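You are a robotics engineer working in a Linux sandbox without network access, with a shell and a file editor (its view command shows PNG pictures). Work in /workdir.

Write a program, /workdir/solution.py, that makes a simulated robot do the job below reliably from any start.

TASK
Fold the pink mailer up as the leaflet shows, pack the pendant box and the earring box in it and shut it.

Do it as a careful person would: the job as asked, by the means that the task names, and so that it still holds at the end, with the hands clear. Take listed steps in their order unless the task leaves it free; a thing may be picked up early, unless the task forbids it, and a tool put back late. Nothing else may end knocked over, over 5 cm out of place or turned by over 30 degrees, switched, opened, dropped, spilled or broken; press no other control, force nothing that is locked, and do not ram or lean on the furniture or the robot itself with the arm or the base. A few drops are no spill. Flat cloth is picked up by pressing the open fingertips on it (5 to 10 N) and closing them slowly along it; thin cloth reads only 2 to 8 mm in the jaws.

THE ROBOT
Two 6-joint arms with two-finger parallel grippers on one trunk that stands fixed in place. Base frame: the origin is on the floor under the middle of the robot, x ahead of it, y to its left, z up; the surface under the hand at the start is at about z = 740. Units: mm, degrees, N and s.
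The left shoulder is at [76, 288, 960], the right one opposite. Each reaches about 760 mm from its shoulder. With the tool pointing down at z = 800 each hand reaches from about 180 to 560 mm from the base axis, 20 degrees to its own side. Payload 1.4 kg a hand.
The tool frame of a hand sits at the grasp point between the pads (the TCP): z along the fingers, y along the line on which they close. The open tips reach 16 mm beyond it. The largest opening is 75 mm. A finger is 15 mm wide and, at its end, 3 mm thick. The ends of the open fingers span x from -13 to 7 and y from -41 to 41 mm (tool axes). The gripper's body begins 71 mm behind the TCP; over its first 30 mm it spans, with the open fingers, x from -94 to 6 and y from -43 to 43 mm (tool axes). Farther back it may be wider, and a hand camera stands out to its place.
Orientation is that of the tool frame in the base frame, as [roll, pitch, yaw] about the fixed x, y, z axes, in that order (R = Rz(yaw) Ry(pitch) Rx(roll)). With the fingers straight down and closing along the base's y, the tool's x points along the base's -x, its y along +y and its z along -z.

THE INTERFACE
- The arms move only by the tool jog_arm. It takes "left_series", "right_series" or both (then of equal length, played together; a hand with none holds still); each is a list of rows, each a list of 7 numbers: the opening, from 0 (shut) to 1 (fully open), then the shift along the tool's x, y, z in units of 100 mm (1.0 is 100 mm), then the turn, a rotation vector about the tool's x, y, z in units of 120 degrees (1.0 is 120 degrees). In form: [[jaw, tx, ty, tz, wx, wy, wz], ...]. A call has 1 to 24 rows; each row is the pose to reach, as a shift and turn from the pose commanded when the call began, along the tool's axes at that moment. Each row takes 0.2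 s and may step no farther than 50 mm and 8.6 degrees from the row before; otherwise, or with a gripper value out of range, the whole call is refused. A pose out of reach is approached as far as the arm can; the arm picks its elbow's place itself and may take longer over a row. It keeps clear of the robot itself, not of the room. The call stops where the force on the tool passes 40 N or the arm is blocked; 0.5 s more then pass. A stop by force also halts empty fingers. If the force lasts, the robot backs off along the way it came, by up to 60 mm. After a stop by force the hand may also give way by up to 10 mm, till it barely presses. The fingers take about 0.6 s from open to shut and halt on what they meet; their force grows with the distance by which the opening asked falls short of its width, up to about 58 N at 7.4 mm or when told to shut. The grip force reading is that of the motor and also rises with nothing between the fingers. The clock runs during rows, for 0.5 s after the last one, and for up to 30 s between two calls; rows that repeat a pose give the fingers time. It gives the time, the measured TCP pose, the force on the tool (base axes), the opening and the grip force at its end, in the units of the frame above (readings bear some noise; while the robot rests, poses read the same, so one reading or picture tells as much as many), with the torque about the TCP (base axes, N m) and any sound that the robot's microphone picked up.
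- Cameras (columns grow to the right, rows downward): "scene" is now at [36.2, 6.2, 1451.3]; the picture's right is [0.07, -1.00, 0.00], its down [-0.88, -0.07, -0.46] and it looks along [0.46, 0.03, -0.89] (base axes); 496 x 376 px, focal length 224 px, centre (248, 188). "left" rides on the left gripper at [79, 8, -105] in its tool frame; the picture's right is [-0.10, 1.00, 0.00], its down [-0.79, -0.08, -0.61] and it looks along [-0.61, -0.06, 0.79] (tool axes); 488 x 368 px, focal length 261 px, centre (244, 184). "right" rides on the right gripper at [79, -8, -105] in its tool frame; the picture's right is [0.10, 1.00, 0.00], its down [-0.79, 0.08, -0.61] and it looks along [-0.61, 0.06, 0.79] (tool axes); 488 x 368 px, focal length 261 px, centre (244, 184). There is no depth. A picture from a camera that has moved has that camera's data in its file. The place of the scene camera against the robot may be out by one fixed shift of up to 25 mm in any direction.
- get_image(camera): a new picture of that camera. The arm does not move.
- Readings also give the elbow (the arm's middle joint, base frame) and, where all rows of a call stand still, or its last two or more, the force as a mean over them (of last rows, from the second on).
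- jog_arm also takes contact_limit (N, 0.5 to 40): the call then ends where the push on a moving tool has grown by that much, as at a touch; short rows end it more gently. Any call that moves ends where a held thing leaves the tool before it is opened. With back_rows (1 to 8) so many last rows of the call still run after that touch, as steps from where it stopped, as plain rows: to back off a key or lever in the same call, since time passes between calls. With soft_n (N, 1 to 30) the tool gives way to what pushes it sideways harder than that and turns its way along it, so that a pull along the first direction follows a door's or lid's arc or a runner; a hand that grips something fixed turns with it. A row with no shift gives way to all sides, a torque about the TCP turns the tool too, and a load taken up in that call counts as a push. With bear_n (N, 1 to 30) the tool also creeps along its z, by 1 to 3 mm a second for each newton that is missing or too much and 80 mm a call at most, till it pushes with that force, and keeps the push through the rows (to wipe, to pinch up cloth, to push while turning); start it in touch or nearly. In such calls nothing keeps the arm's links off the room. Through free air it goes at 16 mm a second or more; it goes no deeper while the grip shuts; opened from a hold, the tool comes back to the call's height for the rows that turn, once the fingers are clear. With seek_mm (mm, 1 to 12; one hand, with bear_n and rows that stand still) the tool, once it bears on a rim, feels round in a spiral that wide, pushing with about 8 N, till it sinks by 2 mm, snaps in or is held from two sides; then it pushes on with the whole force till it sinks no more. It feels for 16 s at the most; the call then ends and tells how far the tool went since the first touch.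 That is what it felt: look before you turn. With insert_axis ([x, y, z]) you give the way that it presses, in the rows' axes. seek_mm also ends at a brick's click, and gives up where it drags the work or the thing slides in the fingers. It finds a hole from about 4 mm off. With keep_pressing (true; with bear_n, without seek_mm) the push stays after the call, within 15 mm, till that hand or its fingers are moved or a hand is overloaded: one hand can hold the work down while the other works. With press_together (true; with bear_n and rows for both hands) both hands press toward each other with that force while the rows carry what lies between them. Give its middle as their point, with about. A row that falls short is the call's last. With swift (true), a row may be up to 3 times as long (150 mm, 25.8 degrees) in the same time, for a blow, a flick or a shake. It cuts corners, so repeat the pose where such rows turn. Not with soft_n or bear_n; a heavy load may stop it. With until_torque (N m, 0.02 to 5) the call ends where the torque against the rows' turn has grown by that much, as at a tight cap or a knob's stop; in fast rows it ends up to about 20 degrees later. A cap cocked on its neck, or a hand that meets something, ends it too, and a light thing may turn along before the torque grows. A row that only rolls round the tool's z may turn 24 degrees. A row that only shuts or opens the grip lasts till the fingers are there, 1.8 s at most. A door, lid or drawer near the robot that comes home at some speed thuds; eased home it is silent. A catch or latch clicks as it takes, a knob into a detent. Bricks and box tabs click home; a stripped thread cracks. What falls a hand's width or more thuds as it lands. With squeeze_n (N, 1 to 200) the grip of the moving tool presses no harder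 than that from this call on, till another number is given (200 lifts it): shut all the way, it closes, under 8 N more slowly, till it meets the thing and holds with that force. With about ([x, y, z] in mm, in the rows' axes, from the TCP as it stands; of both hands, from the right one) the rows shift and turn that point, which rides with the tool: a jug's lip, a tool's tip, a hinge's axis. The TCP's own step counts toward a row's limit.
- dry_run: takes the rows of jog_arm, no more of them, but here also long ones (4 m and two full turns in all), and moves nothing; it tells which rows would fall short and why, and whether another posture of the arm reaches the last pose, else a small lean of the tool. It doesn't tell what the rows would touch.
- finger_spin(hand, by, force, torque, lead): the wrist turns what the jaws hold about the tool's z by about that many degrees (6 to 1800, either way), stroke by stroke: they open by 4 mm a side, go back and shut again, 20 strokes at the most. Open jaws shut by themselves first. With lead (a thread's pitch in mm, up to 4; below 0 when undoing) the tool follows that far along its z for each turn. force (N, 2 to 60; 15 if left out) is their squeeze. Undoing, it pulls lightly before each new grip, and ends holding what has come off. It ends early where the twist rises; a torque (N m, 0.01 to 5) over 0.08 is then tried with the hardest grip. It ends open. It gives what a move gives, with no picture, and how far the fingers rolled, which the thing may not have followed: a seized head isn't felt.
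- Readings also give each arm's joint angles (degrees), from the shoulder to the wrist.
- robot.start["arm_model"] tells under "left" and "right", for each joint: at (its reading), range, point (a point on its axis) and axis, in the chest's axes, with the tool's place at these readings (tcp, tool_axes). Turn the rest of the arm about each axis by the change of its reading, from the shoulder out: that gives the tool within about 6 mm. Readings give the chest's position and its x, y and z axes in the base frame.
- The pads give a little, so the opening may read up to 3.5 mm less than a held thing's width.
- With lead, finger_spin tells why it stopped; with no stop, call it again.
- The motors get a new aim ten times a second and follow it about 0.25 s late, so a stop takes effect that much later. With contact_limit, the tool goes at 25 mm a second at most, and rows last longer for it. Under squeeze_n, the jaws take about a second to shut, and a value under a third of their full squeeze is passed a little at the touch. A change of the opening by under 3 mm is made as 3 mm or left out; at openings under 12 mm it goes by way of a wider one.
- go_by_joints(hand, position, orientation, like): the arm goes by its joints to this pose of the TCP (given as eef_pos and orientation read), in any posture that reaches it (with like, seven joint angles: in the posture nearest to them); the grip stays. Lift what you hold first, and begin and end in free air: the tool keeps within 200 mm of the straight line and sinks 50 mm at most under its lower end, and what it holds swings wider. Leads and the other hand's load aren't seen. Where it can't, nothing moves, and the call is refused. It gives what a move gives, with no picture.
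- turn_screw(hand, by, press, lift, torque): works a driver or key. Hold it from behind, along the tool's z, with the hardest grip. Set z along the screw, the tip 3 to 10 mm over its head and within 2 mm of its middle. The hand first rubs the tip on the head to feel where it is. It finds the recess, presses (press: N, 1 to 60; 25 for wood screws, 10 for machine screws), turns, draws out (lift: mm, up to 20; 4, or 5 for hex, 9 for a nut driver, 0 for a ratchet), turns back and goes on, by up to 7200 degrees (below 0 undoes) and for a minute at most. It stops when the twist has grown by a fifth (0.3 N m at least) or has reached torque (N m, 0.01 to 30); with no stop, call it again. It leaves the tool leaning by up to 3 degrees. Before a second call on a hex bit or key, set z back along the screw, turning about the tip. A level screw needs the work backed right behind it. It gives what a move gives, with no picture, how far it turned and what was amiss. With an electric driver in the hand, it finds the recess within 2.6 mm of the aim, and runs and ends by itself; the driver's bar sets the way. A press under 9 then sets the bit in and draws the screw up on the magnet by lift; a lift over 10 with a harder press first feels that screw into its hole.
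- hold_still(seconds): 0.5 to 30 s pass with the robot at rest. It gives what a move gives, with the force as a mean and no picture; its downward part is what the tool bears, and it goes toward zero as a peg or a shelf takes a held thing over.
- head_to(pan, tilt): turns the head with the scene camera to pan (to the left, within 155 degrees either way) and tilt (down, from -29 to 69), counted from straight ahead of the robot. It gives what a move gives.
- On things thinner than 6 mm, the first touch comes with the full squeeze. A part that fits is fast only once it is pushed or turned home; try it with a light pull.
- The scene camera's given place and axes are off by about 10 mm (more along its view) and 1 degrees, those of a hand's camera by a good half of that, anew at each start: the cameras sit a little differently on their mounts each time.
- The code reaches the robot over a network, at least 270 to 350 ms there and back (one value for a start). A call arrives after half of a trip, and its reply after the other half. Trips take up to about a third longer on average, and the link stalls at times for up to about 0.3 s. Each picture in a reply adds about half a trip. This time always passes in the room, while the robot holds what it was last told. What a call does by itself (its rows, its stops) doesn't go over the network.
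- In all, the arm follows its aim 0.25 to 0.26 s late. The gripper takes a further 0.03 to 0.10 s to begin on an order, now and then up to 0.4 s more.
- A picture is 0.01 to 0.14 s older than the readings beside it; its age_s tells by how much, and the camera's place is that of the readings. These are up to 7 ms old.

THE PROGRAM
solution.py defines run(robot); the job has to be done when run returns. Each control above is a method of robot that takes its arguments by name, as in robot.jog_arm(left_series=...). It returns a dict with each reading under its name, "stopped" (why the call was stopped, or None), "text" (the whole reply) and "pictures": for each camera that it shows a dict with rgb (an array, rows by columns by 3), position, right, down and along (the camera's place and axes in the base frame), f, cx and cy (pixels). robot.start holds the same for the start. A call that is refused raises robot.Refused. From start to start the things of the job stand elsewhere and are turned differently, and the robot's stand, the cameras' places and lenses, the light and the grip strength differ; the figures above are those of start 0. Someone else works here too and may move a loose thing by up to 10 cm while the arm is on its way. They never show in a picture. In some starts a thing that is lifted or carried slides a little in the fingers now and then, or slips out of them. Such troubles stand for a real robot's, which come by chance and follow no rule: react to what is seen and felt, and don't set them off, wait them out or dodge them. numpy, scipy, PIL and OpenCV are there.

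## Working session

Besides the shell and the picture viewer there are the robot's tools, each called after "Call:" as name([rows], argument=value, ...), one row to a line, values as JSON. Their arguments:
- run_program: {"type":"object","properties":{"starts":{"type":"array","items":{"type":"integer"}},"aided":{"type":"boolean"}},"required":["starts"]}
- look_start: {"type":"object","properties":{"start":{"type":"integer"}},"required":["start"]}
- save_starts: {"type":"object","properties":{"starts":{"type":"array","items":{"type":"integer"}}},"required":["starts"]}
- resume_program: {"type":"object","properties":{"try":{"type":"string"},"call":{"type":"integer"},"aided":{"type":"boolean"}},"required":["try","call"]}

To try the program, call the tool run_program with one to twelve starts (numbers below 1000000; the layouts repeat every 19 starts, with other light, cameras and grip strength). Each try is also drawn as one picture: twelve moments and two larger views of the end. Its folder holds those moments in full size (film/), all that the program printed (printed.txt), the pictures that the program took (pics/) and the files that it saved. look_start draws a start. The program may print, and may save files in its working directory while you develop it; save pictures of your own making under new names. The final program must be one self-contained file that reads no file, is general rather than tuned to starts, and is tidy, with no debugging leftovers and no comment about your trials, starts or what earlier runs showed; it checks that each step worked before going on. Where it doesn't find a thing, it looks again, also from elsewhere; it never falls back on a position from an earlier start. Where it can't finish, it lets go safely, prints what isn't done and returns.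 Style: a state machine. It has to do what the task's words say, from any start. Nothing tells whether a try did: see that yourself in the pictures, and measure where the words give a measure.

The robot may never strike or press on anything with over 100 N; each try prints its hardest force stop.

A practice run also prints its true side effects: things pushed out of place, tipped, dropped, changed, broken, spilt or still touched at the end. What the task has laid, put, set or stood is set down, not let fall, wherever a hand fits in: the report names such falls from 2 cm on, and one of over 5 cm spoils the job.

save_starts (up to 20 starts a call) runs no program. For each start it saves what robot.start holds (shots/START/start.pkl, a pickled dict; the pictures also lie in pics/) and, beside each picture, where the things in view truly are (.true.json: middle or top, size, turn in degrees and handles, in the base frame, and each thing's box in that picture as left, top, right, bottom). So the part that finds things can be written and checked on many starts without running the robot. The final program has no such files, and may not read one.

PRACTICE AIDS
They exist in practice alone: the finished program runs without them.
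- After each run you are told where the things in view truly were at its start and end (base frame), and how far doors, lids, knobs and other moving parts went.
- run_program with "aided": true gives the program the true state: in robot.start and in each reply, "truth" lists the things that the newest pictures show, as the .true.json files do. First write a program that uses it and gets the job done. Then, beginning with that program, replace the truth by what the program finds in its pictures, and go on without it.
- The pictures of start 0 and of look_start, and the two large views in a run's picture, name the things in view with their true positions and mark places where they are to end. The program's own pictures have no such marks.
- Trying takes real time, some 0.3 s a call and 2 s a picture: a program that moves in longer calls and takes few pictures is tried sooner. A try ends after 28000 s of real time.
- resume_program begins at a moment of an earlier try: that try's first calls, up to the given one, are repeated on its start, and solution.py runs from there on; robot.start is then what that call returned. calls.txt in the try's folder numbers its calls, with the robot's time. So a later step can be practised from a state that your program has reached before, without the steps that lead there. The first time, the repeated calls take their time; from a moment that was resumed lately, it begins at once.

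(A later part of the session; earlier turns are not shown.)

View /tmp/b214.png

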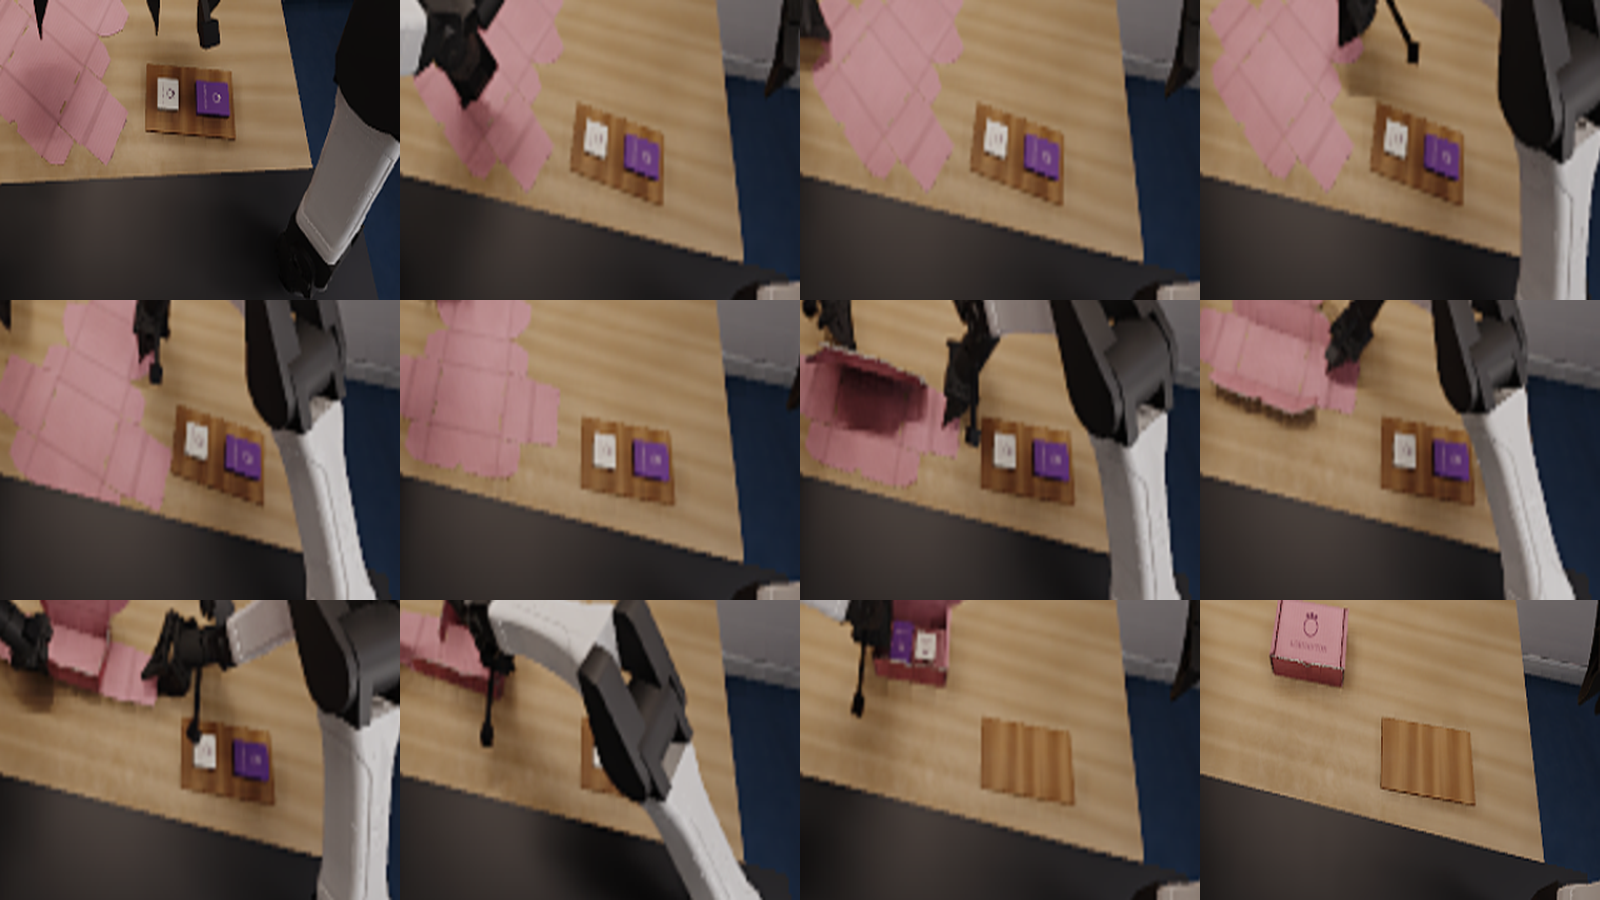

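```bash
cd /workdir && wc -l src/*.py && grep -n "^def \|^class \|    def " src/*.py | awk -F: '{print $1":"$2": "$3}' | sed 's/(.*//' | tr '\n' ';' | sed 's/src\///g' | fold -w 4000
```

```text
   128 src/a_geom.py
   227 src/b_arm.py
   105 src/c_mailer.py
   400 src/d_sight.py
   290 src/e_motion.py
   258 src/f_watch.py
   153 src/g_strokes.py
   188 src/h_holds.py
   306 src/i_folds.py
   157 src/j_pack.py
   316 src/k_job.py
     2 src/z_run.py
  2530 total
a_geom.py:28: class Trouble;a_geom.py:32: class Crowded;a_geom.py:38: def sin;a_geom.py:42: def cos;a_geom.py:46: def atan2;a_geom.py:50: def wrap;a_geom.py:54: def norm;a_geom.py:58: def dot;a_geom.py:62: def vec;a_geom.py:66: def turn;a_geom.py:70: def rotvec;a_geom.py:74: def heading;a_geom.py:78: def tool;a_geom.py:84: def line;a_geom.py:89: def spread;a_geom.py:93: def sheet;a_geom.py:98: def balls;a_geom.py:102: def given_pose;a_geom.py:108: class Frame;a_geom.py:115:     def origin;a_geom.py:119:     def axes;a_geom.py:122:     def world;a_geom.py:125:     def local;b_arm.py:19: class Chain;b_arm.py:22:     def __init__;b_arm.py:28:         def link;b_arm.py:45:     def torques;b_arm.py:50:     def weight;b_arm.py:59: def inverse;b_arm.py:81: def joint_margin;b_arm.py:85: def hand_distance;b_arm.py:97: def hand_balls;b_arm.py:107: def link_balls;b_arm.py:116: class Arm;b_arm.py:123:     def __init__;b_arm.py:133:     def read;b_arm.py:138:     def halt;b_arm.py:143:     def fall_short;b_arm.py:149:     def resume;b_arm.py:158:     def sag;b_arm.py:161:     def frame;b_arm.py:167:     def tip;b_arm.py:171:     def strained;b_arm.py:175:     def camera;b_arm.py:180:     def posture;b_arm.py:186:     def outline;b_arm.py:191:     def blockers;b_arm.py:204:     def clearance;b_arm.py:217:     def headroom;c_mailer.py:10: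 class Panel;c_mailer.py:16:     def __post_init__;c_mailer.py:28: def blank;c_mailer.py:30:     def both_halves;c_mailer.py:51:         def add;c_mailer.py:70: class Mailer;c_mailer.py:74:     def folded;c_mailer.py:78:     def frames;c_mailer.py:88:     def poses;c_mailer.py:93:     def place;c_mailer.py:98:     def hinge;c_mailer.py:102:     def outline;d_sight.py:9: def panel_map;d_sight.py:17: def rim_samples;d_sight.py:29: def riders;d_sight.py:39: def hits;d_sight.py:49: def disc;d_sight.py:53: def colour_balance;d_sight.py:73: class Camera;d_sight.py:76:     def __init__;d_sight.py:82:     def hulls;d_sight.py:93:     def project;d_sight.py:97:     def sample;d_sight.py:104:     def edges;d_sight.py:126:     def slopes;d_sight.py:137: class Edges;d_sight.py:148:     def noise;d_sight.py:151:     def __getitem__;d_sight.py:155: class View;d_sight.py:161:     def __init__;d_sight.py:179:     def responses;d_sight.py:192:     def offsets;d_sight.py:204:     def silhouette;d_sight.py:212:     def scale_at;d_sight.py:215:     def merit;d_sight.py:222:     def mismatch;d_sight.py:232:     def misfit;d_sight.py:238:     def hunt;d_sight.py:257: def sweep;d_sight.py:267:     def state;d_sight.py:272:     def merit;d_sight.py:281: def doubts;d_sight.py:285: def refine;d_sight.py:318: def find_mailer;d_sight.py:333: class Block;d_sight.py:342:     def frame;d_sight.py:346:     def centre;d_sight.py:349:     def face;d_sight.py:354:     def rim;d_sight.py:358:     def outline;d_sight.py:362:     def bears;d_sight.py:366: def find_block;d_sight.py:381: def find_leaflet;d_sight.py:394: def find_front_edge;e_motion.py:12: class Aim;e_motion.py:21:     def moved;e_motion.py:24:     def pushing;e_motion.py:27:     def slack;e_motion.py:30:     def drawn_back;e_motion.py:33:     def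 tip;e_motion.py:37: class Motion;e_motion.py:40:     def __init__;e_motion.py:50:     def jog;e_motion.py:87:     def divided;e_motion.py:99:     def press_again;e_motion.py:107:     def lead;e_motion.py:117:     def torques;e_motion.py:127:     def move;e_motion.py:145:     def grip;e_motion.py:150:     def settle;e_motion.py:162:     def where;e_motion.py:167:     def now;e_motion.py:172:     def drive;e_motion.py:187:     def insist;e_motion.py:199:     def posture;e_motion.py:202:     def obstacles;e_motion.py:207:     def room;e_motion.py:214:     def apart;e_motion.py:219:     def route;e_motion.py:224:         def rooms;e_motion.py:229:         def spare;e_motion.py:233:         def free;e_motion.py:237:         def ways_out;e_motion.py:242:         def grown;e_motion.py:265:     def swing;e_motion.py:283:     def travel;e_motion.p
y:286:     def park;f_watch.py:12: def corner;f_watch.py:18: class Watch;f_watch.py:21:     def __init__;f_watch.py:27:     def blockers;f_watch.py:32:     def view;f_watch.py:44:     def viewpoints;f_watch.py:58:     def camera_at;f_watch.py:63:     def survey;f_watch.py:78:     def note_things;f_watch.py:88:     def note;f_watch.py:95:     def calibrate;f_watch.py:120:     def varied_viewpoints;f_watch.py:132:     def sight;f_watch.py:141:     def touch;f_watch.py:155:     def fit_errors;f_watch.py:159:         def misses;f_watch.py:181:     def relocate;f_watch.py:190:     def glance;f_watch.py:203:     def viewpoint;f_watch.py:213:         def cost;f_watch.py:222:     def look;f_watch.py:231:         def fit;f_watch.py:253: def vagueness;g_strokes.py:8: def lacking;g_strokes.py:13: def standing;g_strokes.py:20: class Mark;g_strokes.py:28:     def ahead;g_strokes.py:32: class Strokes;g_strokes.py:35:     def postures;g_strokes.py:39: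     def cost;g_strokes.py:58:     def best;g_strokes.py:74:     def accept;g_strokes.py:78:     def plan;g_strokes.py:111:     def swept;g_strokes.py:114:     def mark_on;g_strokes.py:122:     def riding;g_strokes.py:127:     def carried;g_strokes.py:133:     def approach;g_strokes.py:140:     def push;h_holds.py:3: def side_wall;h_holds.py:7: def ears;h_holds.py:17: class Hold;h_holds.py:25: class Holds;h_holds.py:28:     def __init__;h_holds.py:32:     def holding;h_holds.py:35:     def bear_down;h_holds.py:40:     def slipped;h_holds.py:44:     def release;h_holds.py:54:     def clear;h_holds.py:59:     def pin;h_holds.py:77:     def clasp;h_holds.py:93:     def take_wall;h_holds.py:105:     def take_rim;h_holds.py:119:     def gap;h_holds.py:125:     def course;h_holds.py:133:     def carry;h_holds.py:141:         def both;h_holds.py:144:         def along;h_holds.py:161:     def clamping;h_holds.py:180:     def drag;i_folds.py:3: class Folds;i_folds.py:8:     def hook;i_folds.py:12:         def aim;i_folds.py:37:     def scoop;i_folds.py:46:     def lift;i_folds.py:74:     def lift_back_wall;i_folds.py:79:     def lift_front_wall;i_folds.py:84:     def push_back_wall;i_folds.py:88:         def mark;i_folds.py:115:     def nudge_back_wall;i_folds.py:122:     def fold_ear;i_folds.py:128:     def open_wing;i_folds.py:137:     def on_side_wall;i_folds.py:144:     def raise_side_wall;i_folds.py:163:     def roll_side_wall;i_folds.py:187:     def seat_tabs;i_folds.py:214:     def fold_tuck_flap;i_folds.py:236:     def fold_wing;i_folds.py:261:     def press_lid;i_folds.py:267:     def spanning;i_folds.py:277:     def by_one_finger;i_folds.py:283:     def tuck_in;j_pack.py:11: class Cargo;j_pack.py:20: class Packing;j_pack.py:23:     def __init__;j_pack.py:28:     def floor_at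;j_pack.py:33:     def pick_out;j_pack.py:40:     def look_down;j_pack.py:48:     def find_box;j_pack.py:62:     def in_its_slot;j_pack.py:67:     def plan_box;j_pack.py:85:     def take_box;j_pack.py:106:     def check_cargo;j_pack.py:113:     def measure_slip;j_pack.py:125:     def put_box;j_pack.py:145:     def put_box_back;k_job.py:8: class Station;k_job.py:17:     def cost;k_job.py:32: class State;k_job.py:42: class Job;k_job.py:45:     def __init__;k_job.py:53:     def run;k_job.py:64:     def perform;k_job.py:76:     def recover;k_job.py:93:     def attempt;k_job.py:98:     def withdraw;k_job.py:111:     def give_up;k_job.py:120:     def agenda;k_job.py:144:     def end_walls;k_job.py:168:     def side;k_job.py:191:     def boxes;k_job.py:203:     def lid;k_job.py:224:     def held;k_job.py:230:     def placed;k_job.py:245:     def unfit;k_job.py:249:     def best_place;k_job.py:259:     def latched;k_job.py:262:     def rolled;k_job.py:266:     def tucked;k_job.py:270:     def is_shut;k_job.py:275:     def prepare;k_job.py:280:     def inspect;k_job.py:298:     def latch;k_job.py:309:     def shut;k_job.py:312:     def finish;z_run.py:1: def run;
```

View /workdir/runs/143_start217/film.png

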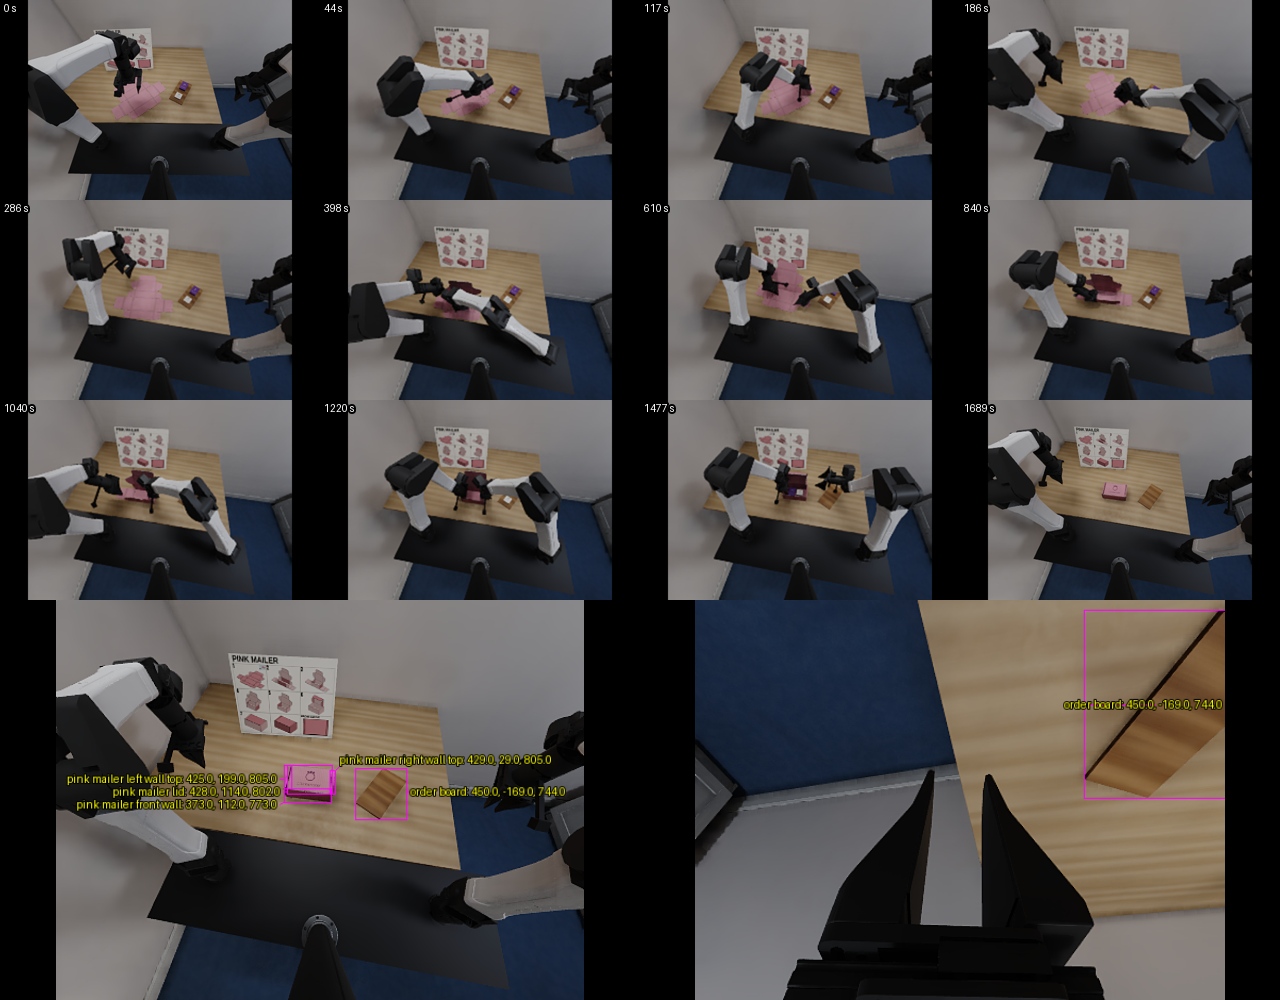

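```bash
cd /workdir && cat src/h_holds.py src/k_job.py
```

```text
# ---------------------------------------------------------------- holding and moving the mailer

def side_wall(side):
    return [f"{side} {name}" for name in ("outer wall", "wall top", "inner wall")]


def ears(side):
    return [f"{side} back ear", f"{side} front ear"]


WALL_MIDDLE = 84.5       # Y of the middle of a rolled side wall
WALL_TOP = 66.0
DOUBLE_WALL = (6, 13.5)  # what the jaws read on a side wall that is latched


@dataclass
class Hold:
    hand: str
    kind: str            # "pin", "clasp", "wall" or "rim"
    force: np.ndarray
    way_out: np.ndarray
    place: np.ndarray = None  # where the fingers have come to rest on the mailer


class Holds(Strokes):
    """Ways in which one hand keeps the mailer still for the other, and in which the mailer is moved."""

    def __init__(self, robot):
        super().__init__(robot)
        self.holds = {}

    def holding(self, hand):
        return self.holds[hand].kind if hand in self.holds else None

    def bear_down(self, hand, aim, kind, force, way_out):
        self.holds[hand] = Hold(hand, kind, force, way_out)
        self.move(least=3, **{hand: [aim.pushing(-3 * EZ), aim.pushing(force)]})
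        self.holds[hand].place = self.where(hand)

    def slipped(self, hand):
        hold = self.holds.get(hand)
        return bool(hold) and hold.kind != "pin" and (hold.place is None or norm(self.where(hand) - hold.place) > 10)

    def release(self, hand):
        """Lets go of the mailer, if this hand holds it."""
        hold = self.holds.pop(hand, None)
        if hold:
            aim = self.now(hand)
            self.move(least=3, **{hand: [aim.pushing(hold.force / 6), aim]})
            if hold.kind != "pin":
                self.grip(hand, 25)
            self.move(**{hand: [aim.moved(hold.way_out, jaw=self.arms[hand].jaw)]})

    def clear(self, *hands):
        for hand in hands:
            self.release(hand)
            self.park(hand)

    def pin(self, hand, places, stroke, wall, most):
        """Presses the flat card on the table with shut fingers, clear of the other hand's stroke and the wall's swing.

        Of the places, those near the wall hold best, and those near the table's edge do not hold at all.
        """
        self.park(OTHER[hand])
        poses = POSES[::2][POSES[::2, 2, 2] < -cos(47)]
        levers = [.25 * abs(x - PANELS[wall].hinge[0]) + 5 * lacking(self.mailer.x + x - self.front_edge, 60)
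                  for x, _ in places]
        options = [[Aim(vec(*place, CARD), axes, 0, -20 * EZ, corner(axes, -EZ))] for place in places for axes in poses]
        card = [standing(self.mailer.folded({wall: angle}))[::2]
                for angle in np.arange(most, self.mailer.folds[wall], -9)]
        others = np.r_[self.swept(OTHER[hand], stroke), np.concatenate(card) - [0, 0, 0, 20]]
        bias = np.add.outer(levers, 16 * (1 + poses[:, 2, 2])).ravel()
        aim = self.best(hand, options, others=others, bias=bias)[0].slack()
        self.approach(hand, aim.moved(25 * EZ), aim.moved(3 * EZ))
        self.bear_down(hand, aim, "pin", -20 * EZ, 25 * EZ)

    def clasp(self, hand):
        """Draws the half-raised front wall upright between the jaws, and presses its foot on the table."""
        s, options = SIDE[hand], []
        for y, lean in itertools.product((25, 35, 45), (25, 30, 35, 40)):
            axes = turn(-3 * EY) @ tool(90 * s, lean, 90 * s)
            options.append([Aim(vec(x, s * y, CARD), axes, jaw,
                                point=corner(axes, -EZ) * EX + np.sign(axes[0, 1]) * jaw / 2 * EY)
                            for x, jaw in ((-48, 66), (-51, 3))])
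        middle = balls(self.mailer.world(sheet(vec(-100, 0, 60), 200 * EX, 200 * EZ, 20)), -10)
        wide, shut = self.best(hand, options, ["front wall"], middle)
        self.approach(hand, wide.moved(70 * EZ), wide.moved(5 * EZ))
        self.move(least=3, **{hand: [wide.pushing(-4 * EZ)]})
        self.move(step=2.5, **{hand: [shut.pushing(-4 * EZ)]})
        self.grip(hand, 0, 40)
        self.bear_down(hand, replace(shut, jaw=0), "clasp", -16 * EZ, 70 * EZ)

    def take_wall(self, hand):
        """Grips the latched side wall on the hand's own side, and presses it on the table."""
        options = [[Aim(vec(x, SIDE[hand] * WALL_MIDDLE, 40), tool(camera, lean, 180), 30, -12 * EZ)]
                   for x in (-20, -10, 0) for lean in (10, 20, 30, 40) for camera in (180, 0)]
        aim = self.best(hand, options, side_wall(hand) + ears(hand))[0].slack()
        self.approach(hand, aim.drawn_back(45))
        self.move(**{hand: [aim]})
        self.settle(hand, 1.5)
        if not DOUBLE_WALL[0] < self.grip(hand, 0) < DOUBLE_WALL[1]:
            raise Trouble(f"the {hand} hand has missed its wall")
        self.bear_down(hand, replace(aim, jaw=0), "wall", -12 * EZ, 70 * EZ)

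    def take_rim(self, hand):
        """Sets the slightly open jaws on the outer edge of a side wall, out of the lid's way."""
        s, jaw, force, options = SIDE[hand], 10, vec(0, -3 * SIDE[hand], -16), []
        for lean, x in itertools.product((52, 58), (-15, 0)):
            axes = tool(180, lean, 90 * s)
            options.append([Aim(vec(x, s * (89.5 - jaw * cos(lean)), WALL_TOP), axes, jaw, force,
                                vec(2, np.sign(axes[2, 1]) * jaw / 2, 0))])
        aim = self.best(hand, options, PANELS)[0].slack()
        self.approach(hand, aim.moved((0, 22 * s, 10)), aim.moved((0, 10 * s, 4)), within=1.2)
        self.move(step=4, least=3, **{hand: [aim.moved((0, -3 * s, 4))]})
        self.bear_down(hand, aim.moved(-3 * s * EY), "rim", force, vec(0, 30 * s, 30))

    # -- moving the mailer

    def gap(self, mailer, names=("leaflet", *SIZES)):
        """How far the mailer keeps from these things."""
        card = cKDTree(mailer.outline()[:, :3])
        things = [thing for name, thing in self.things.items() if name in names]
        return min([(card.query(thing[:, :3])[0] - thing[:, 3]).min() for thing in things] + [100])

    def course(self, goal):
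        """Poses by which the mailer gets to `goal`, turning early or late so as to keep off the other things."""
        start, end = np.array([[m.x, m.y, wrap(m.yaw)] for m in (self.mailer, goal)])
        share = np.linspace(0, 1, 9)[1:, None]
        courses = [[Mailer(*pose, self.mailer.folds) for pose in start + (end - start) * share ** np.array(haste)]
                   for haste in ((1, 1, 1), (1, 1, 2), (1, 1, .6), (2, .7, 2), (.7, 2, 2))]
        return max(courses, key=lambda course: min(15, *map(self.gap, course)))

    def carry(self, goal, clamp=5, press=3):
        """Clamps the mailer between both hands, by a flat edge or a wall on either side, and slides it on the table."""
        course = self.course(goal)
        edges = {"back ear": (78, 135), "inner wall": (0, WALL_END), "front ear": (-78, 135)}
        flat = [(x, y) for name, (x, y) in edges.items()
                if all(self.mailer.place(f"{side} {name}", (x, s * y, 0))[2] < 2 for side, s in SIDE.items())]
        aims = self.clamping(flat, 11, course) if flat else self.clamping([(-10, WALL_MIDDLE + 5)], 35, course)

        def both(make):
            return {hand: make(aims[hand], s) for hand, s in SIDE.items()}

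        def along(aim, s):
            path = [self.carried(aim.pushing((0, -s * clamp, -press)), pose) for pose in course]
            way = path[-1].place - aim.place
            return [a.pushing(a.force + .9 * press * way / max(norm(way), 20)) for a in path]

        for hand, s in SIDE.items():
            self.travel(hand, aims[hand].moved((0, 12 * s, 30)))
        self.glance("right")
        self.move(step=6, **both(lambda a, s: [a.moved(12 * s * EY, force=-press * EZ)]))
        self.move(step=3, least=4, **both(lambda a, s: [a.pushing((0, -s * f, -press)) for f in (3, clamp + 1)]))
        paths = both(along)
        self.move(step=8, **{hand: path[:-1] for hand, path in paths.items()})
        self.insist(25, 5, 8, **{hand: path[-1] for hand, path in paths.items()})
        self.mailer = course[-1]
        self.move(step=8, least=3, **both(lambda a, s: [a.moved(12 * s * EY, force=-EZ), a.moved((0, 24 * s, 8)),
                                                        a.moved((0, 28 * s, 50))]))

    def clamping(self, spots, lean, course):
        """For each hand, the aim at the pair of edges by which both can best follow the course."""
        choices = []
        for spot, hand in itertools.product(spots, SIDE):
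            s, tilts = SIDE[hand], np.arange(0, 45, 5)
            aims = [Aim(vec(spot[0], s * (spot[1] + 1.5), 0), turn(-tilt * EY) @ tool(180, lean, 90 * s),
                        point=(7.5 * min(1, tilt / 10), 0, 0)) for tilt in tilts]
            costs = .06 * tilts
            for ridden in zip(*([aim.moved(14 * s * EY), self.carried(aim, course[3]), self.carried(aim, course[-1])]
                                for aim in aims)):
                postures = np.array([self.posture(hand, aim) for aim in ridden])
                costs = costs + self.cost(hand, postures, 0, 0 * EZ, Mailer(0, 0, 0), PANELS, ROBOT_BODY)
                costs[joint_margin(postures) < 3] = np.inf
            choices.append((costs.min(), aims[costs.argmin()]))
        left, right = min(zip(choices[::2], choices[1::2]), key=lambda pair: pair[0][0] + pair[1][0])
        self.accept("left", [left[0]])
        self.accept("right", [right[0]])
        return {"left": left[1], "right": right[1]}

    def drag(self, hand, goal):
        """Lifts the mailer a little with the hand that grips it, and sets it down at `goal`."""
        aim, course = self.now(hand), self.course(goal)
        self.move(least=3, **{hand: [aim, aim.moved(10 * EZ)]})
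        self.move(**{hand: [self.carried(aim.moved(10 * EZ), pose) for pose in course[1::2]]})
        self.mailer = course[-1]
        self.move(least=3, **{hand: [aim, aim.pushing(self.holds[hand].force)]})


# ---------------------------------------------------------------- the state machine

MOST_ATTEMPTS = 5
LOOK, CREASE = "see how the mailer stands", "crease the back wall"


@dataclass
class Station:
    """A part of the table where the arms reach a group of folds well."""
    name: str
    x: tuple             # the least and the best distance ahead
    y: tuple             # the best and the most distance to the left
    depth: float         # the least distance from the table's edge
    room: float          # the least gap to the board and the boxes
    reach: float = 1e3   # the most distance from FAR_REACH

    def cost(self, x, y, front_edge):
        beyond = [self.x[0] - x, y - self.y[1], front_edge + self.depth - x,
                  np.hypot(x - FAR_REACH[0], y - FAR_REACH[1]) - self.reach]
        return ((x - self.x[1]) / 25) ** 2 + ((y - self.y[0]) / 60) ** 2 + sum((max(b, 0) / 4) ** 2 for b in beyond)


FAR_REACH = (30, -60)  # the right hand lifts the front wall only while the mailer is near enough to this point
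NEAR = Station("the back wall", (285, 310), (190, 260), 85, 30)
FAR = Station("the front wall", (360, 385), (190, 250), 108, 30, 450)
RIGHT = Station("the right wall", (365, 385), (190, 240), 80, 45)
LEFT = Station("the left wall", (375, 390), (110, 135), 75, 25)
LAST = Station("the lid", (415, 425), (110, 160), 80, 25, 435)


@dataclass
class State:
    name: str
    hand: str                                    # the hand that acts
    act: Callable
    outcome: dict = field(default_factory=dict)  # how the creases that it changes should stand afterwards
    alone: bool = False                          # the other hand has to let go first
    checked: bool = True                         # a look follows
    lets_go: bool = True                         # the hand that acts has to let go first


class Job(Packing):
    """Goes from state to state. Which one is due follows from what was last seen and felt, so a failed one recurs."""

    def __init__(self, robot):
        super().__init__(robot)
        self.calibrated = self.creased = self.pressed = self.finished = False
        self.tabs = dict.fromkeys(SIDE, 0)  # how many tabs of each side wall have clicked into their slots
        self.attempts = Counter()
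        self.unsure, self.last_hand = None, "left"
        self.mishaps = Trouble, robot.Refused, ValueError  # the last, from a fit that has nothing to go on

    def run(self):
        while state := next(self.agenda(), None):
            self.attempts[state.name] += 1
            if self.attempts[state.name] > MOST_ATTEMPTS:
                return self.give_up(state)
            try:
                self.perform(state)
            except self.mishaps as trouble:
                self.recover(state, trouble)
        print("The mailer is folded, packed and shut.")

    def perform(self, state):
        if state.checked:
            self.last_hand = state.hand
            self.unsure = {name: (min(angle, self.mailer.folds[name]) - 12, max(angle, self.mailer.folds[name]) + 12)
                           for name, angle in state.outcome.items() if name not in self.fixed}
        if self.calibrated and (state.alone or not self.holding(OTHER[state.hand])):
            self.clear(OTHER[state.hand])
        if state.lets_go:
            self.release(state.hand)
        state.act()
        self.mailer = self.mailer.folded(state.outcome)

    def recover(self, state, trouble):
        """Draws the hands that hold nothing out of the card, and checks where the mailer is.

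        Where a state keeps failing, the holds are given up too, so that the mailer is placed and held anew.
        """
        print(f"Could not {state.name}: {trouble}.")
        free = [hand for hand in SIDE if not self.holding(hand)]
        steps = [partial(self.withdraw, hand) for hand in free if self.mailer and not self.arms[hand].load]
        if isinstance(trouble, Crowded) or self.attempts[state.name] == 3:
            steps += [partial(self.park, hand) for hand in 2 * free]
        if self.attempts[state.name] == 3:
            steps += [partial(self.clear, hand) for hand in self.holds]
        if self.calibrated:
            steps.append(self.relocate)
            self.unsure = self.unsure or {}
        self.attempt(steps)

    def attempt(self, steps):
        for step in steps:
            with suppress(*self.mishaps):
                step()

    def withdraw(self, hand):
        arm, obstacles = self.arms[hand], self.obstacles(hand)
        for _ in range(2):
            if self.room(hand, arm.q[None], arm.opening, obstacles)[0] > 12:
                break
            aim = self.now(hand)
            self.move(least=2, **{hand: [aim]})
            self.grip(hand, min(OPEN, arm.opening + 16) if arm.opening > 2 else 0)
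            aims = [aim.drawn_back(back, jaw=arm.jaw).moved(up * EZ) for back, up in ((45, 10), (25, 30), (0, 45))]
            postures = np.array([self.posture(hand, aim) for aim in aims])
            room = np.minimum(self.room(hand, postures, arm.jaw, obstacles), 3 * joint_margin(postures))
            self.move(step=8, **{hand: [aims[np.argmax(np.minimum(room, 12) + [6, 3, 0])]]})

    def give_up(self, state):
        self.attempt([self.put_box_back] * bool(self.cargo) + [partial(self.clear, hand) for hand in 2 * list(SIDE)])
        undone = [] if all(map(self.latched, SIDE)) else ["the mailer is not folded up"]
        undone += [f"the {name} is not packed" for name in SLOTS if name not in self.packed]
        undone += ["the hands are not clear" if self.is_shut() else "the mailer is not shut"]
        print(f"Gave up trying to {state.name}; {', '.join(undone)}.")

    # -- which state is due

    def agenda(self):
        """The states that remain, in their order. Only the first is acted on before the list is drawn up anew."""
        if not self.calibrated:
            yield State("survey the table", "left", self.prepare, checked=False)
        if self.unsure is not None:
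            hand = OTHER[self.last_hand] if self.holding(self.last_hand) else self.last_hand
            yield State(LOOK, hand, partial(self.inspect, hand), alone=self.attempts[LOOK] > 1, checked=False)
        for hand in filter(self.slipped, SIDE):
            yield State(f"loosen the {hand} hand's slipped hold", hand, partial(self.release, hand))
        if not self.creased:
            yield from self.end_walls()
        for side in ("right", "left"):
            if not self.latched(side):
                yield from self.side(side)
        if len(self.packed) < len(SLOTS):
            yield from self.boxes()
        if not self.is_shut():
            yield from self.lid()
        if self.holds:
            hand = next(iter(self.holds))
            yield State("let go", hand, partial(self.release, hand), {"lid": 90})
        if not self.finished:
            yield State("stand clear", "left", self.finish, checked=False)

    def end_walls(self):
        folds = self.mailer.folds
        if folds["back wall"] < 52:
            yield from self.placed(NEAR)
            if folds["back wall"] < 28:
                if folds["left lid wing"] < 6:
                    yield State("hook the left lid wing", "left", partial(self.hook, "left", (180, 131.3), 90),
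                                {"left lid wing": 11}, alone=True)
                yield State("lift the back wall", "left", self.lift_back_wall,
                            {"back wall": 42, "lid": 0, "left lid wing": 18}, alone=True)
            yield State("push the back wall up", "left", partial(self.push_back_wall, "left", deep=False),
                        {"back wall": 70, "lid": 0}, alone=True)
        if folds["front wall"] < 28:
            yield from self.placed(FAR)
            if folds["right front ear"] < 6:
                yield State("hook the right front ear", "left", partial(self.hook, "left", (-80, -135), -90),
                            {"right front ear": 11}, alone=True)
            yield State("lift the front wall", "right", self.lift_front_wall,
                        {"front wall": 47, "right front ear": 18}, alone=True)
        if self.attempts[CREASE]:
            yield from self.placed(FAR)
        yield State(CREASE, "left", partial(self.push_back_wall, "left", deep=True),
                    {"back wall": 90, "lid": 0, "left back ear": -28, "right back ear": -28}, alone=True)

    def side(self, side):
        folds, other = self.mailer.folds, OTHER[side]
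        if self.latched(other):
            yield from self.held(other, "wall")
        elif self.holding(other) != "clasp" or folds["front wall"] < 78:
            if folds[f"{side} outer wall"] < 5:
                yield from self.placed(RIGHT)
            yield State("clasp the front wall", other, partial(self.clasp, other), {"front wall": 89}, alone=True)
        if folds[f"{side} outer wall"] < 28 and folds[f"{side} wall top"] + folds[f"{side} inner wall"] < 50:
            if folds[f"{side} lid wing"] > 8:
                yield State(f"open the {side} lid wing", side, partial(self.open_wing, side), {f"{side} lid wing": -5})
            for ear in ears(side):
                if folds[ear] < 78:
                    yield State(f"fold the {ear} in", side, partial(self.fold_ear, side, ear),
                                {ear: 84, "back wall": folds["back wall"] - 4 * ("back" in ear)})
            if not self.latched(other) and folds["back wall"] < 84:
                yield State("set the back wall upright", side, partial(self.nudge_back_wall, side), {"back wall": 89})
            if self.latched(other):
                yield from self.placed(LEFT)
            yield State(f"raise the {side} wall", side, partial(self.raise_side_wall, side),
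                        dict(zip(side_wall(side), (46, 11, 11))))
        yield State(f"roll the {side} wall", side, partial(self.latch, side), dict.fromkeys(side_wall(side), 90))

    def boxes(self):
        yield from self.placed(LAST)
        if self.cargo:
            if abs(self.cargo.slip) > MOST_SLIP:
                yield State(f"put the {self.cargo.name} back", self.cargo.hand, self.put_box_back,
                            alone=True, checked=False)
            yield State(f"put the {self.cargo.name} in", self.cargo.hand, self.put_box, alone=True)
        for name in SLOTS:
            if name not in self.packed:
                hand = "left" if name in self.blocks and self.blocks[name].y > self.mailer.y + 90 else "right"
                yield State(f"pack the {name}", hand, partial(self.take_box, hand, name), alone=True, checked=False)

    def lid(self):
        folds = self.mailer.folds
        if not self.holds:
            yield from self.placed(LAST)
        if not self.tucked() and (folds["tuck flap"] < 50 or folds["right lid wing"] < 83):
            yield from self.held("left", "wall")
            if folds["tuck flap"] < 50:
                yield State("fold the tuck flap", "right", partial(self.fold_tuck_flap, "right"),
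                            {"lid": -6, "tuck flap": 57})
            yield State("fold the right lid wing", "right", partial(self.fold_wing, "right"),
                        {"lid": folds["lid"], "right lid wing": 92})
        yield from self.held("right", "rim")
        if not self.tucked():
            if folds["left lid wing"] < 83:
                yield State("fold the left lid wing", "left", partial(self.fold_wing, "left"),
                            {"lid": folds["lid"], "left lid wing": 92})
            if folds["lid"] < 36:
                yield State("lower the lid", "left", partial(self.press_lid, "left", 84, 1.9), {"lid": 45})
            yield State("tuck the flap in", "left", partial(self.tuck_in, "left"), {"lid": 88, "tuck flap": 90})
        yield State("press the lid shut", "left", self.shut, {"lid": 90, "tuck flap": 90})

    def held(self, hand, kind):
        if self.holding(hand) != kind:
            take = self.take_wall if kind == "wall" else self.take_rim
            yield State(f"hold the {hand} {kind}", hand, partial(take, hand),
                        alone=self.holding(OTHER[hand]) != "clasp", checked=False)

    def placed(self, station):
        name, goal = f"move the mailer to work on {station.name}", self.best_place(station)
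        askew = abs(wrap(self.mailer.yaw)) > 5
        gain = self.unfit(station, self.mailer) - self.unfit(station, goal)
        amiss = norm(goal.origin - self.mailer.origin) > 12 and gain > 4
        if (askew or amiss) and self.attempts[name] < MOST_ATTEMPTS:
            sides = [side for side in ("right", "left") if self.latched(side) and not self.arms[side].load
                     and self.mailer.folds[f"{side} lid wing"] < 45]
            if sides:
                nearer = sides[-1 if self.mailer.y > 120 else 0]
                hand = next((side for side in sides if self.holding(side) == "wall"), nearer)
                yield from self.held(hand, "wall")
                yield State(name, hand, partial(self.drag, hand, goal), alone=True, lets_go=False)
            yield State(name, "left", partial(self.carry, goal), alone=True)

    def unfit(self, station, mailer):
        cramped = max(station.room - self.gap(mailer, SIZES), 0), max(14 - self.gap(mailer, ["leaflet"]), 0)
        return station.cost(mailer.x, mailer.y, self.front_edge) + sum((lack / 5) ** 2 for lack in cramped)

    def best_place(self, station):
        places = sorted(itertools.product(range(270, 480, 10), range(40, 290, 10)),
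                        key=lambda place: station.cost(*place, self.front_edge))
        least, best = np.inf, None
        for place in itertools.takewhile(lambda place: station.cost(*place, self.front_edge) < least, places):
            mailer = Mailer(*place, 0, self.mailer.folds)
            if (unfit := self.unfit(station, mailer)) < least:
                least, best = unfit, mailer
        return best

    def latched(self, side):
        return self.tabs[side] >= 2 and self.rolled(side)

    def rolled(self, side):
        outer, top, inner = (self.mailer.folds[name] for name in side_wall(side))
        return outer > 72 and top + inner > 144

    def tucked(self):
        """Left to itself the flap springs far back, so only behind the front wall does it stay bent in."""
        return self.mailer.folds["lid"] > 56 and self.mailer.folds["tuck flap"] > 80

    def is_shut(self):
        return self.pressed and self.tucked() and self.mailer.folds["lid"] > 76

    # -- actions

    def prepare(self):
        self.survey()
        self.calibrate()
        self.calibrated = True

    def inspect(self, hand):
        """Looks at the creases that are unsure. After a look that made no sense, all loose ones are, more each time."""
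        slack, unsure = 25 * (self.attempts[LOOK] - 1), dict(self.unsure)
        if self.mailer.folds["front wall"] > 75 and not (self.fixed or self.holds):
            unsure["front wall"] = 35, 95
        for name, fold in self.mailer.folds.items():
            if slack and name not in self.fixed:
                low, high = unsure.get(name, (fold, fold))
                unsure[name] = max(min(low, fold - slack), -45), min(max(high, fold + slack), 140)
        self.look(hand, unsure)
        self.unsure, self.attempts[LOOK] = None, 0
        self.creased |= self.attempts[CREASE] > 0 and self.mailer.folds["back wall"] > 90.5 - 3 * self.attempts[CREASE]
        for side in filter(self.latched, SIDE):
            self.fixed.update(side_wall(side) + ears(side))
        if all(map(self.latched, SIDE)):
            self.fixed.update(("front wall", "back wall"))
        self.mailer = self.mailer.folded(dict.fromkeys(self.fixed, 90))

    def latch(self, side):
        before = self.clicks - self.tabs[side] * self.rolled(side)
        self.unsure.update(zip(side_wall(side), ((0, 90), (0, 95), (0, 95))))
        try:
            self.roll_side_wall(side, self.rolled(side))
        finally:
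            self.tabs[side] = self.clicks - before
        if self.tabs[side] < 2:
            raise Trouble(f"the tabs of the {side} wall have not clicked")
        self.unsure = {}

    def shut(self):
        self.pressed = self.press_lid("left", 91, 8) < 4

    def finish(self):
        self.clear(*SIDE)
        self.finished = True
```

```bash
cd /workdir && sed -n 60,135p src/f_watch.py; sed -n 180,258p src/f_watch.py; sed -n 318,400p src/d_sight.py; cat src/c_mailer.py | sed -n 68,105p
```

```text
    # -- the table

    def survey(self):
        """Finds the flat blank, the leaflet, the board, the boxes and the table's edge with the scene camera."""
        self.mailer = None
        for hand in SIDE:
            self.park(hand)
        for pan, tilt in HEAD_POSES:
            self.robot.head_to(pan=pan, tilt=tilt)
            self.balances.clear()
            view = self.view("scene", (.01, .01))
            mailer, score = find_mailer(view, Mailer(400, 100, 0), 280, 180)
            if score > .6:
                self.mailer, _ = refine(mailer, [view], {"place": 10, "yaw": 3}, (15, 8))
                return self.note_things(view)
        raise Trouble("the mailer is nowhere in sight")

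    def note_things(self, view):
        self.front_edge = find_front_edge(view)
        leaflet, score = find_leaflet(view, self.mailer)
        if score > 1:
            self.things["leaflet"] = leaflet
        for name in SIZES:
            block, score = find_block(view, Block(name, 400, -150, 0, 0 if name == "board" else SIZES["board"][2]), 330)
            if score > .7:
                self.note(block)

    def note(self, block):
        self.blocks[block.name], self.things[block.name] = block, block.outline()
        if block.floor == CARD:
            del self.things[block.name]

    # -- the cameras' and arms' errors

    def calibrate(self):
        """Looks at the flat blank from many sides and touches it with either hand, and fits the arms' errors."""
        sightings, touches = ({hand: [] for hand in SIDE} for _ in range(2))
        before = self.view("scene")
        for hand in SIDE:
            self.grip(hand, 0)
            for q in itertools.islice(self.varied_viewpoints(hand), 3 * CALIBRATION_VIEWS):
                with suppress(Trouble):
                    self.swing(hand, q, 0)
                    sightings[hand] += self.sight(hand)
                    self.fit_errors(sightings, touches)
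                if len(sightings[hand]) == CALIBRATION_VIEWS:
                    break
            else:
                raise Trouble(f"the {hand} hand has too few views of the blank")
            touches[hand] = [self.touch(hand, lean) for lean in (10, 45)]
            self.park(hand)
        view = self.view("scene", (20, 1))
        if self.fit_errors(sightings, touches) > 6 or np.mean(view.evidence * before.evidence < 0) > .01:
            raise Trouble("the views of the blank do not agree")
        refine(self.mailer, [view], {}, (45, 30, 20, 12, 8, 5, 4, 4))
        (shift, twist), (place, axes) = self.scene_error, view.given
        self.scene_error = shift + view.place - place, twist @ axes.T @ view.axes
        self.note_things(view)

    def varied_viewpoints(self, hand):
        """Postures in which the camera sees much of the blank, each as unlike the earlier ones as can be."""
        arm, postures = self.arms[hand], self.viewpoints(hand, self.mailer.world((50, 0, 0)), (210, 300), POSES[::5])
        apart = 1e4 - 1e3 * arm.frame(postures)[1][:, 2, 2] - norm(postures - arm.q)
        while apart.max() > 0:
            q = postures[apart.argmax()]
            if self.camera_at(hand, q).edges(self.mailer).length.sum() < 750:
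                apart[apart.argmax()] = 0
            else:
                apart = np.minimum(apart, norm((postures - q) * EFFORT))
                yield q

    def sight(self, hand):
        """The readings, the camera's pose against the blank and that pose's weights, if the blank fits the picture."""
        view = self.view(hand, (15, 3))
        _, covariance = refine(self.mailer, [view], {}, (45, 30, 20, 12, 8, 5, 3, 2, 2))

    def relocate(self):
        """Looks for the mailer anew with the scene camera, if it is not where it is thought to be."""
        view = self.view("scene")
        share, _ = view.misfit(self.mailer)
        if share > .02:
            mailer, _ = refine(find_mailer(view, self.mailer, 140, 45)[0], [view], {"place": 10, "yaw": 3}, (12, 8, 5))
            if view.misfit(mailer)[0] < min(.7 * share, .04):
                self.mailer = mailer

    def glance(self, hand):
        """Just before a touch, trims the mailer's pose to what the hand's camera sees."""
        view = self.view(hand)
        mailer, _ = refine(self.mailer, [view], {"place": 2.5, "yaw": .8})
        share, area = view.misfit(mailer)
        if share > .015:
            moved, _ = refine(self.mailer, [view], {"place": 7, "yaw": 2.5}, (16, 10, 6, 4, 2.5, 2))
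            if view.misfit(moved)[0] < share / 2:
                mailer, (share, area) = moved, view.misfit(moved)
        if share * area > 800 and share > .05 or norm(mailer.origin - self.mailer.origin) > 14:
            raise Trouble("the mailer is not where it was")
        self.mailer = mailer

    def viewpoint(self, hand, creases, known, views):
        """A new posture, near if possible, in which the camera adds most to what is known of pose and creases."""
        arm, count = self.arms[hand], 3 + len(CREASES)
        panels = [name for crease in creases for name in riders(crease)[:3]] or PANELS
        postures = self.viewpoints(hand, self.mailer.outline(panels)[:, :3].mean(0), (180, 270, 360), POSES[::4])
        efforts = norm((postures - arm.q) * EFFORT)
        for view in views:
            efforts += 500 * (norm(arm.camera(postures)[0] - view.place) < 90)
        order = efforts.argsort()

        def cost(k):
            camera = self.camera_at(hand, postures[k])
            e = camera.edges(self.mailer)
            rows = np.c_[camera.slopes(self.mailer, e)] / (2.5 * e.noise[:, None])
            weights = rows.T @ rows + block_diag(np.linalg.inv(known), np.diag(np.repeat(HAND_DOUBT, 3) ** -2.0))
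            return norm(vagueness(np.linalg.inv(weights)[:count, :count], creases)) + efforts[k] / 250

        return postures[min(order[np.unique(np.int32(np.linspace(0, 1, 70) ** 2 * (len(order) - 1)))], key=cost)]

    def look(self, hand, unsure):
        """Finds the mailer's pose, and each unsure crease's angle within its range, from up to three viewpoints."""
        count, views = 3 + len(CREASES), []
        unsure = {name: unsure[name] for name in CREASES if name in unsure and not name.endswith("top")}
        doubt = {name: 2.5 for name, fold in self.mailer.folds.items()
                 if (abs(fold) > 3 or name == "lid") and name not in self.fixed and not name.endswith("top")}
        doubt.update(dict.fromkeys(unsure, 8), place=8, yaw=2.5)
        known = np.diag(doubts(doubt) ** 2)

        def fit(*reaches):
            mailer, covariance = refine(self.mailer, views, doubt, reaches)
            sigmas = np.diag(covariance)[3:] ** .5
            vague = [name for name, sigma in zip(CREASES, sigmas) if sigma > 1.5 and name not in unsure]
            self.mailer = mailer.folded({name: self.mailer.folds[name] for name in vague})
            return covariance[:count, :count]

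        while len(views) < 2 * bool(unsure) or len(views) < 3 and vagueness(known, unsure).max() > 1:
            self.swing(hand, self.viewpoint(hand, unsure, known, views), self.arms[hand].jaw)
            views.append(self.view(hand))
            fit(16, 10, 6, 4)
            for name, limits in unsure.items():
                inner = name.replace("outer", "inner")
                if inner != name and inner in unsure:
                    self.mailer = sweep(self.mailer, views, {name: limits, inner: unsure[inner]})
                    limits = self.mailer.folds[name] - 8, min(self.mailer.folds[name] + 8, 91)
                self.mailer = sweep(self.mailer, views, {name: limits})
            known = fit(6, 4, 2.5, 2)
        if any(share > .04 and share * area > 500 for share, area in (view.misfit(self.mailer) for view in views)):
            raise Trouble("the mailer does not look as expected")


def vagueness(covariance, creases):
    """How unsure the mailer's pose and these creases are, against what will do."""
    sigma = np.diag(covariance) ** .5
    return np.r_[sigma[:3] / [1.6, 1.6, .7], [sigma[3 + CREASES.index(name)] / 1.8 for name in creases]]


def find_mailer(view, mailer, reach, swing):
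    """The pose within `reach` mm and `swing` degrees in which the mailer covers the most pink, and that share."""
    points = mailer.local(mailer.outline()[:, :3])
    cues = [(points[::len(points) // 300], view.evidence)]
    score, *pose = view.hunt(cues, (mailer.x, mailer.y, mailer.yaw), reach, swing)
    return Mailer(*pose, mailer.folds), score


# ---------------------------------------------------------------- the other things on the table

LEAFLET_WIDTH, LEAFLET_HEIGHT, LEAFLET_LEAN = 425.0, 303.0, 30.0
SIZES = {"board": (110, 210, 8), "pendant box": (52, 76, 18), "earring box": (48, 48, 18)}


@dataclass
class Block:
    """The board or a box, lying `floor` mm above the table."""
    name: str
    x: float
    y: float
    yaw: float
    floor: float

    @property
    def frame(self):
        return Frame(self.x, self.y, self.yaw)

    @property
    def centre(self):
        return vec(self.x, self.y, TABLE + self.floor + SIZES[self.name][2] / 2)

    def face(self, margin, step):
        """Points on its top, in its own frame, out to `margin` beyond its sides."""
        width, length, height = np.add(SIZES[self.name], (2 * margin, 2 * margin, 0))
        return sheet(vec(-width / 2, -length / 2, self.floor + height), width * EX, length * EY, step)

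    def rim(self, margin):
        points = self.face(margin, SIZES[self.name][0] / 7)
        return points[(np.abs(points[:, :2]) > points[:, :2].max(0) - 1).any(1)]

    def outline(self):
        radius = SIZES[self.name][2] / 2
        return balls(self.frame.world(self.face(-.7 * radius, 12)) - radius * EZ, radius)

    def bears(self, point):
        return (np.abs(self.frame.local(point)[:2]) < np.divide(SIZES[self.name][:2], 2)).all()


def find_block(view, block, reach):
    """The block within `reach` mm of where it is thought to be, and how well it stands out (up to 2)."""
    brown = np.clip((view.yellow - .68) / .12, -1, 1) * view.wood + view.purple + .5 * view.pale - view.card
    colour = {"board": brown, "pendant box": 2 * view.purple - 1, "earring box": 2 * view.pale - 1}[block.name]
    colour, (width, _, height) = np.float32(colour * (view.robot == 0)), SIZES[block.name]
    cues = [(block.face(-4, width / 6), colour), (block.rim(8), -colour)]
    score, *pose = view.hunt(cues, (block.x, block.y, block.yaw), reach, 90)
    around, eye = block.rim(3), Frame(*pose).local(view.place)
    outside = np.abs(around[:, :2]) > np.divide(SIZES[block.name][:2], 2)
    facing = (outside & ((eye - around)[:, :2] * around[:, :2] > 0)).any(1)
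    around[facing, 2] -= height
    _, x, y, yaw = view.hunt([(block.rim(-3), colour), (around, -colour)], pose, 12, 8, 6)
    return replace(block, x=x, y=y, yaw=wrap(yaw)), score


def find_leaflet(view, mailer):
    """Balls that outline the leaning leaflet, and how well it stands out (up to about 2)."""
    blank = cv2.dilate(view.silhouette(mailer), disc(7)) > 0
    paper = np.float32(np.where(blank, -1, 1.0 * view.pale + 2.0 * view.card - view.wood) * (view.robot == 0))
    table = np.float32(np.where(blank, 1, 1.0 * view.wood - view.pale) * (view.robot == 0))
    half, up = LEAFLET_WIDTH / 2, LEAFLET_HEIGHT * vec(sin(LEAFLET_LEAN), 0, cos(LEAFLET_LEAN))
    face = sheet(vec(0, 10 - half, 0) + .03 * up, (2 * half - 20) * EY, .6 * up, 30)
    around = np.concatenate([line((-12, -half, 0), (-12, half, 0), 20)]
                            + [line((-12, s * (half + 15), 0), (50, s * (half + 30), 0), 8) for s in (1, -1)])
    score, *pose = view.hunt([(face, paper), (around, table)], (720, 150, 0), 400, 45, 16)
    return balls(Frame(*pose).world(sheet(vec(10, -half, 0), 2 * half * EY, up, 25)), 12), score


def find_front_edge(view):
    """How far ahead of the robot the table begins."""
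    ahead, across = np.arange(120.0, 460, 2), np.arange(-100.0, 400, 10)
    top = view.sample(np.float32(view.wood | view.card), view.project(vec(*np.meshgrid(ahead, across), TABLE))[0])
    return ahead[np.cumsum(top.mean(0) - .5).argmin()] + 6



@dataclass(frozen=True)
class Mailer(Frame):
    """Where the mailer stands, and how far each of its creases is folded."""
    folds: dict = field(default_factory=lambda: dict.fromkeys(CREASES, 0.0))

    def folded(self, folds):
        return replace(self, folds={**self.folds, **folds})

    @cached_property
    def frames(self):
        """For each panel, the turn and shift that take it from the flat blank to the mailer's frame."""
        frames = {"base": (np.eye(3), np.zeros(3))}
        turns = turn([self.folds[name] * PANELS[name].axis for name in CREASES])
        for name, fold in zip(CREASES, turns):
            panel = PANELS[name]
            axes, shift = frames[panel.parent]
            frames[name] = axes @ fold, shift + axes @ (panel.hinge - fold @ panel.hinge)
        return frames

    def poses(self):
        """The turns and shifts that take all panels from the flat blank into the world."""
        axes, shifts = zip(*self.frames.values())
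        return self.axes @ np.array(axes), self.world(shifts)

    def place(self, name, point):
        """Where a point of the flat blank, riding on that panel, is in the mailer's frame."""
        axes, shift = self.frames[name]
        return shift + np.asarray(point, float) @ axes.T

    def hinge(self, name):
        """A point of a crease and its axis, in the world."""
        return self.world(self.place(name, PANELS[name].hinge)), self.axes @ self.frames[name][0] @ PANELS[name].axis

    def outline(self, names=PANELS):
        return balls(self.world(np.concatenate([self.place(name, PANELS[name].points) for name in names])), CARD / 2)
```

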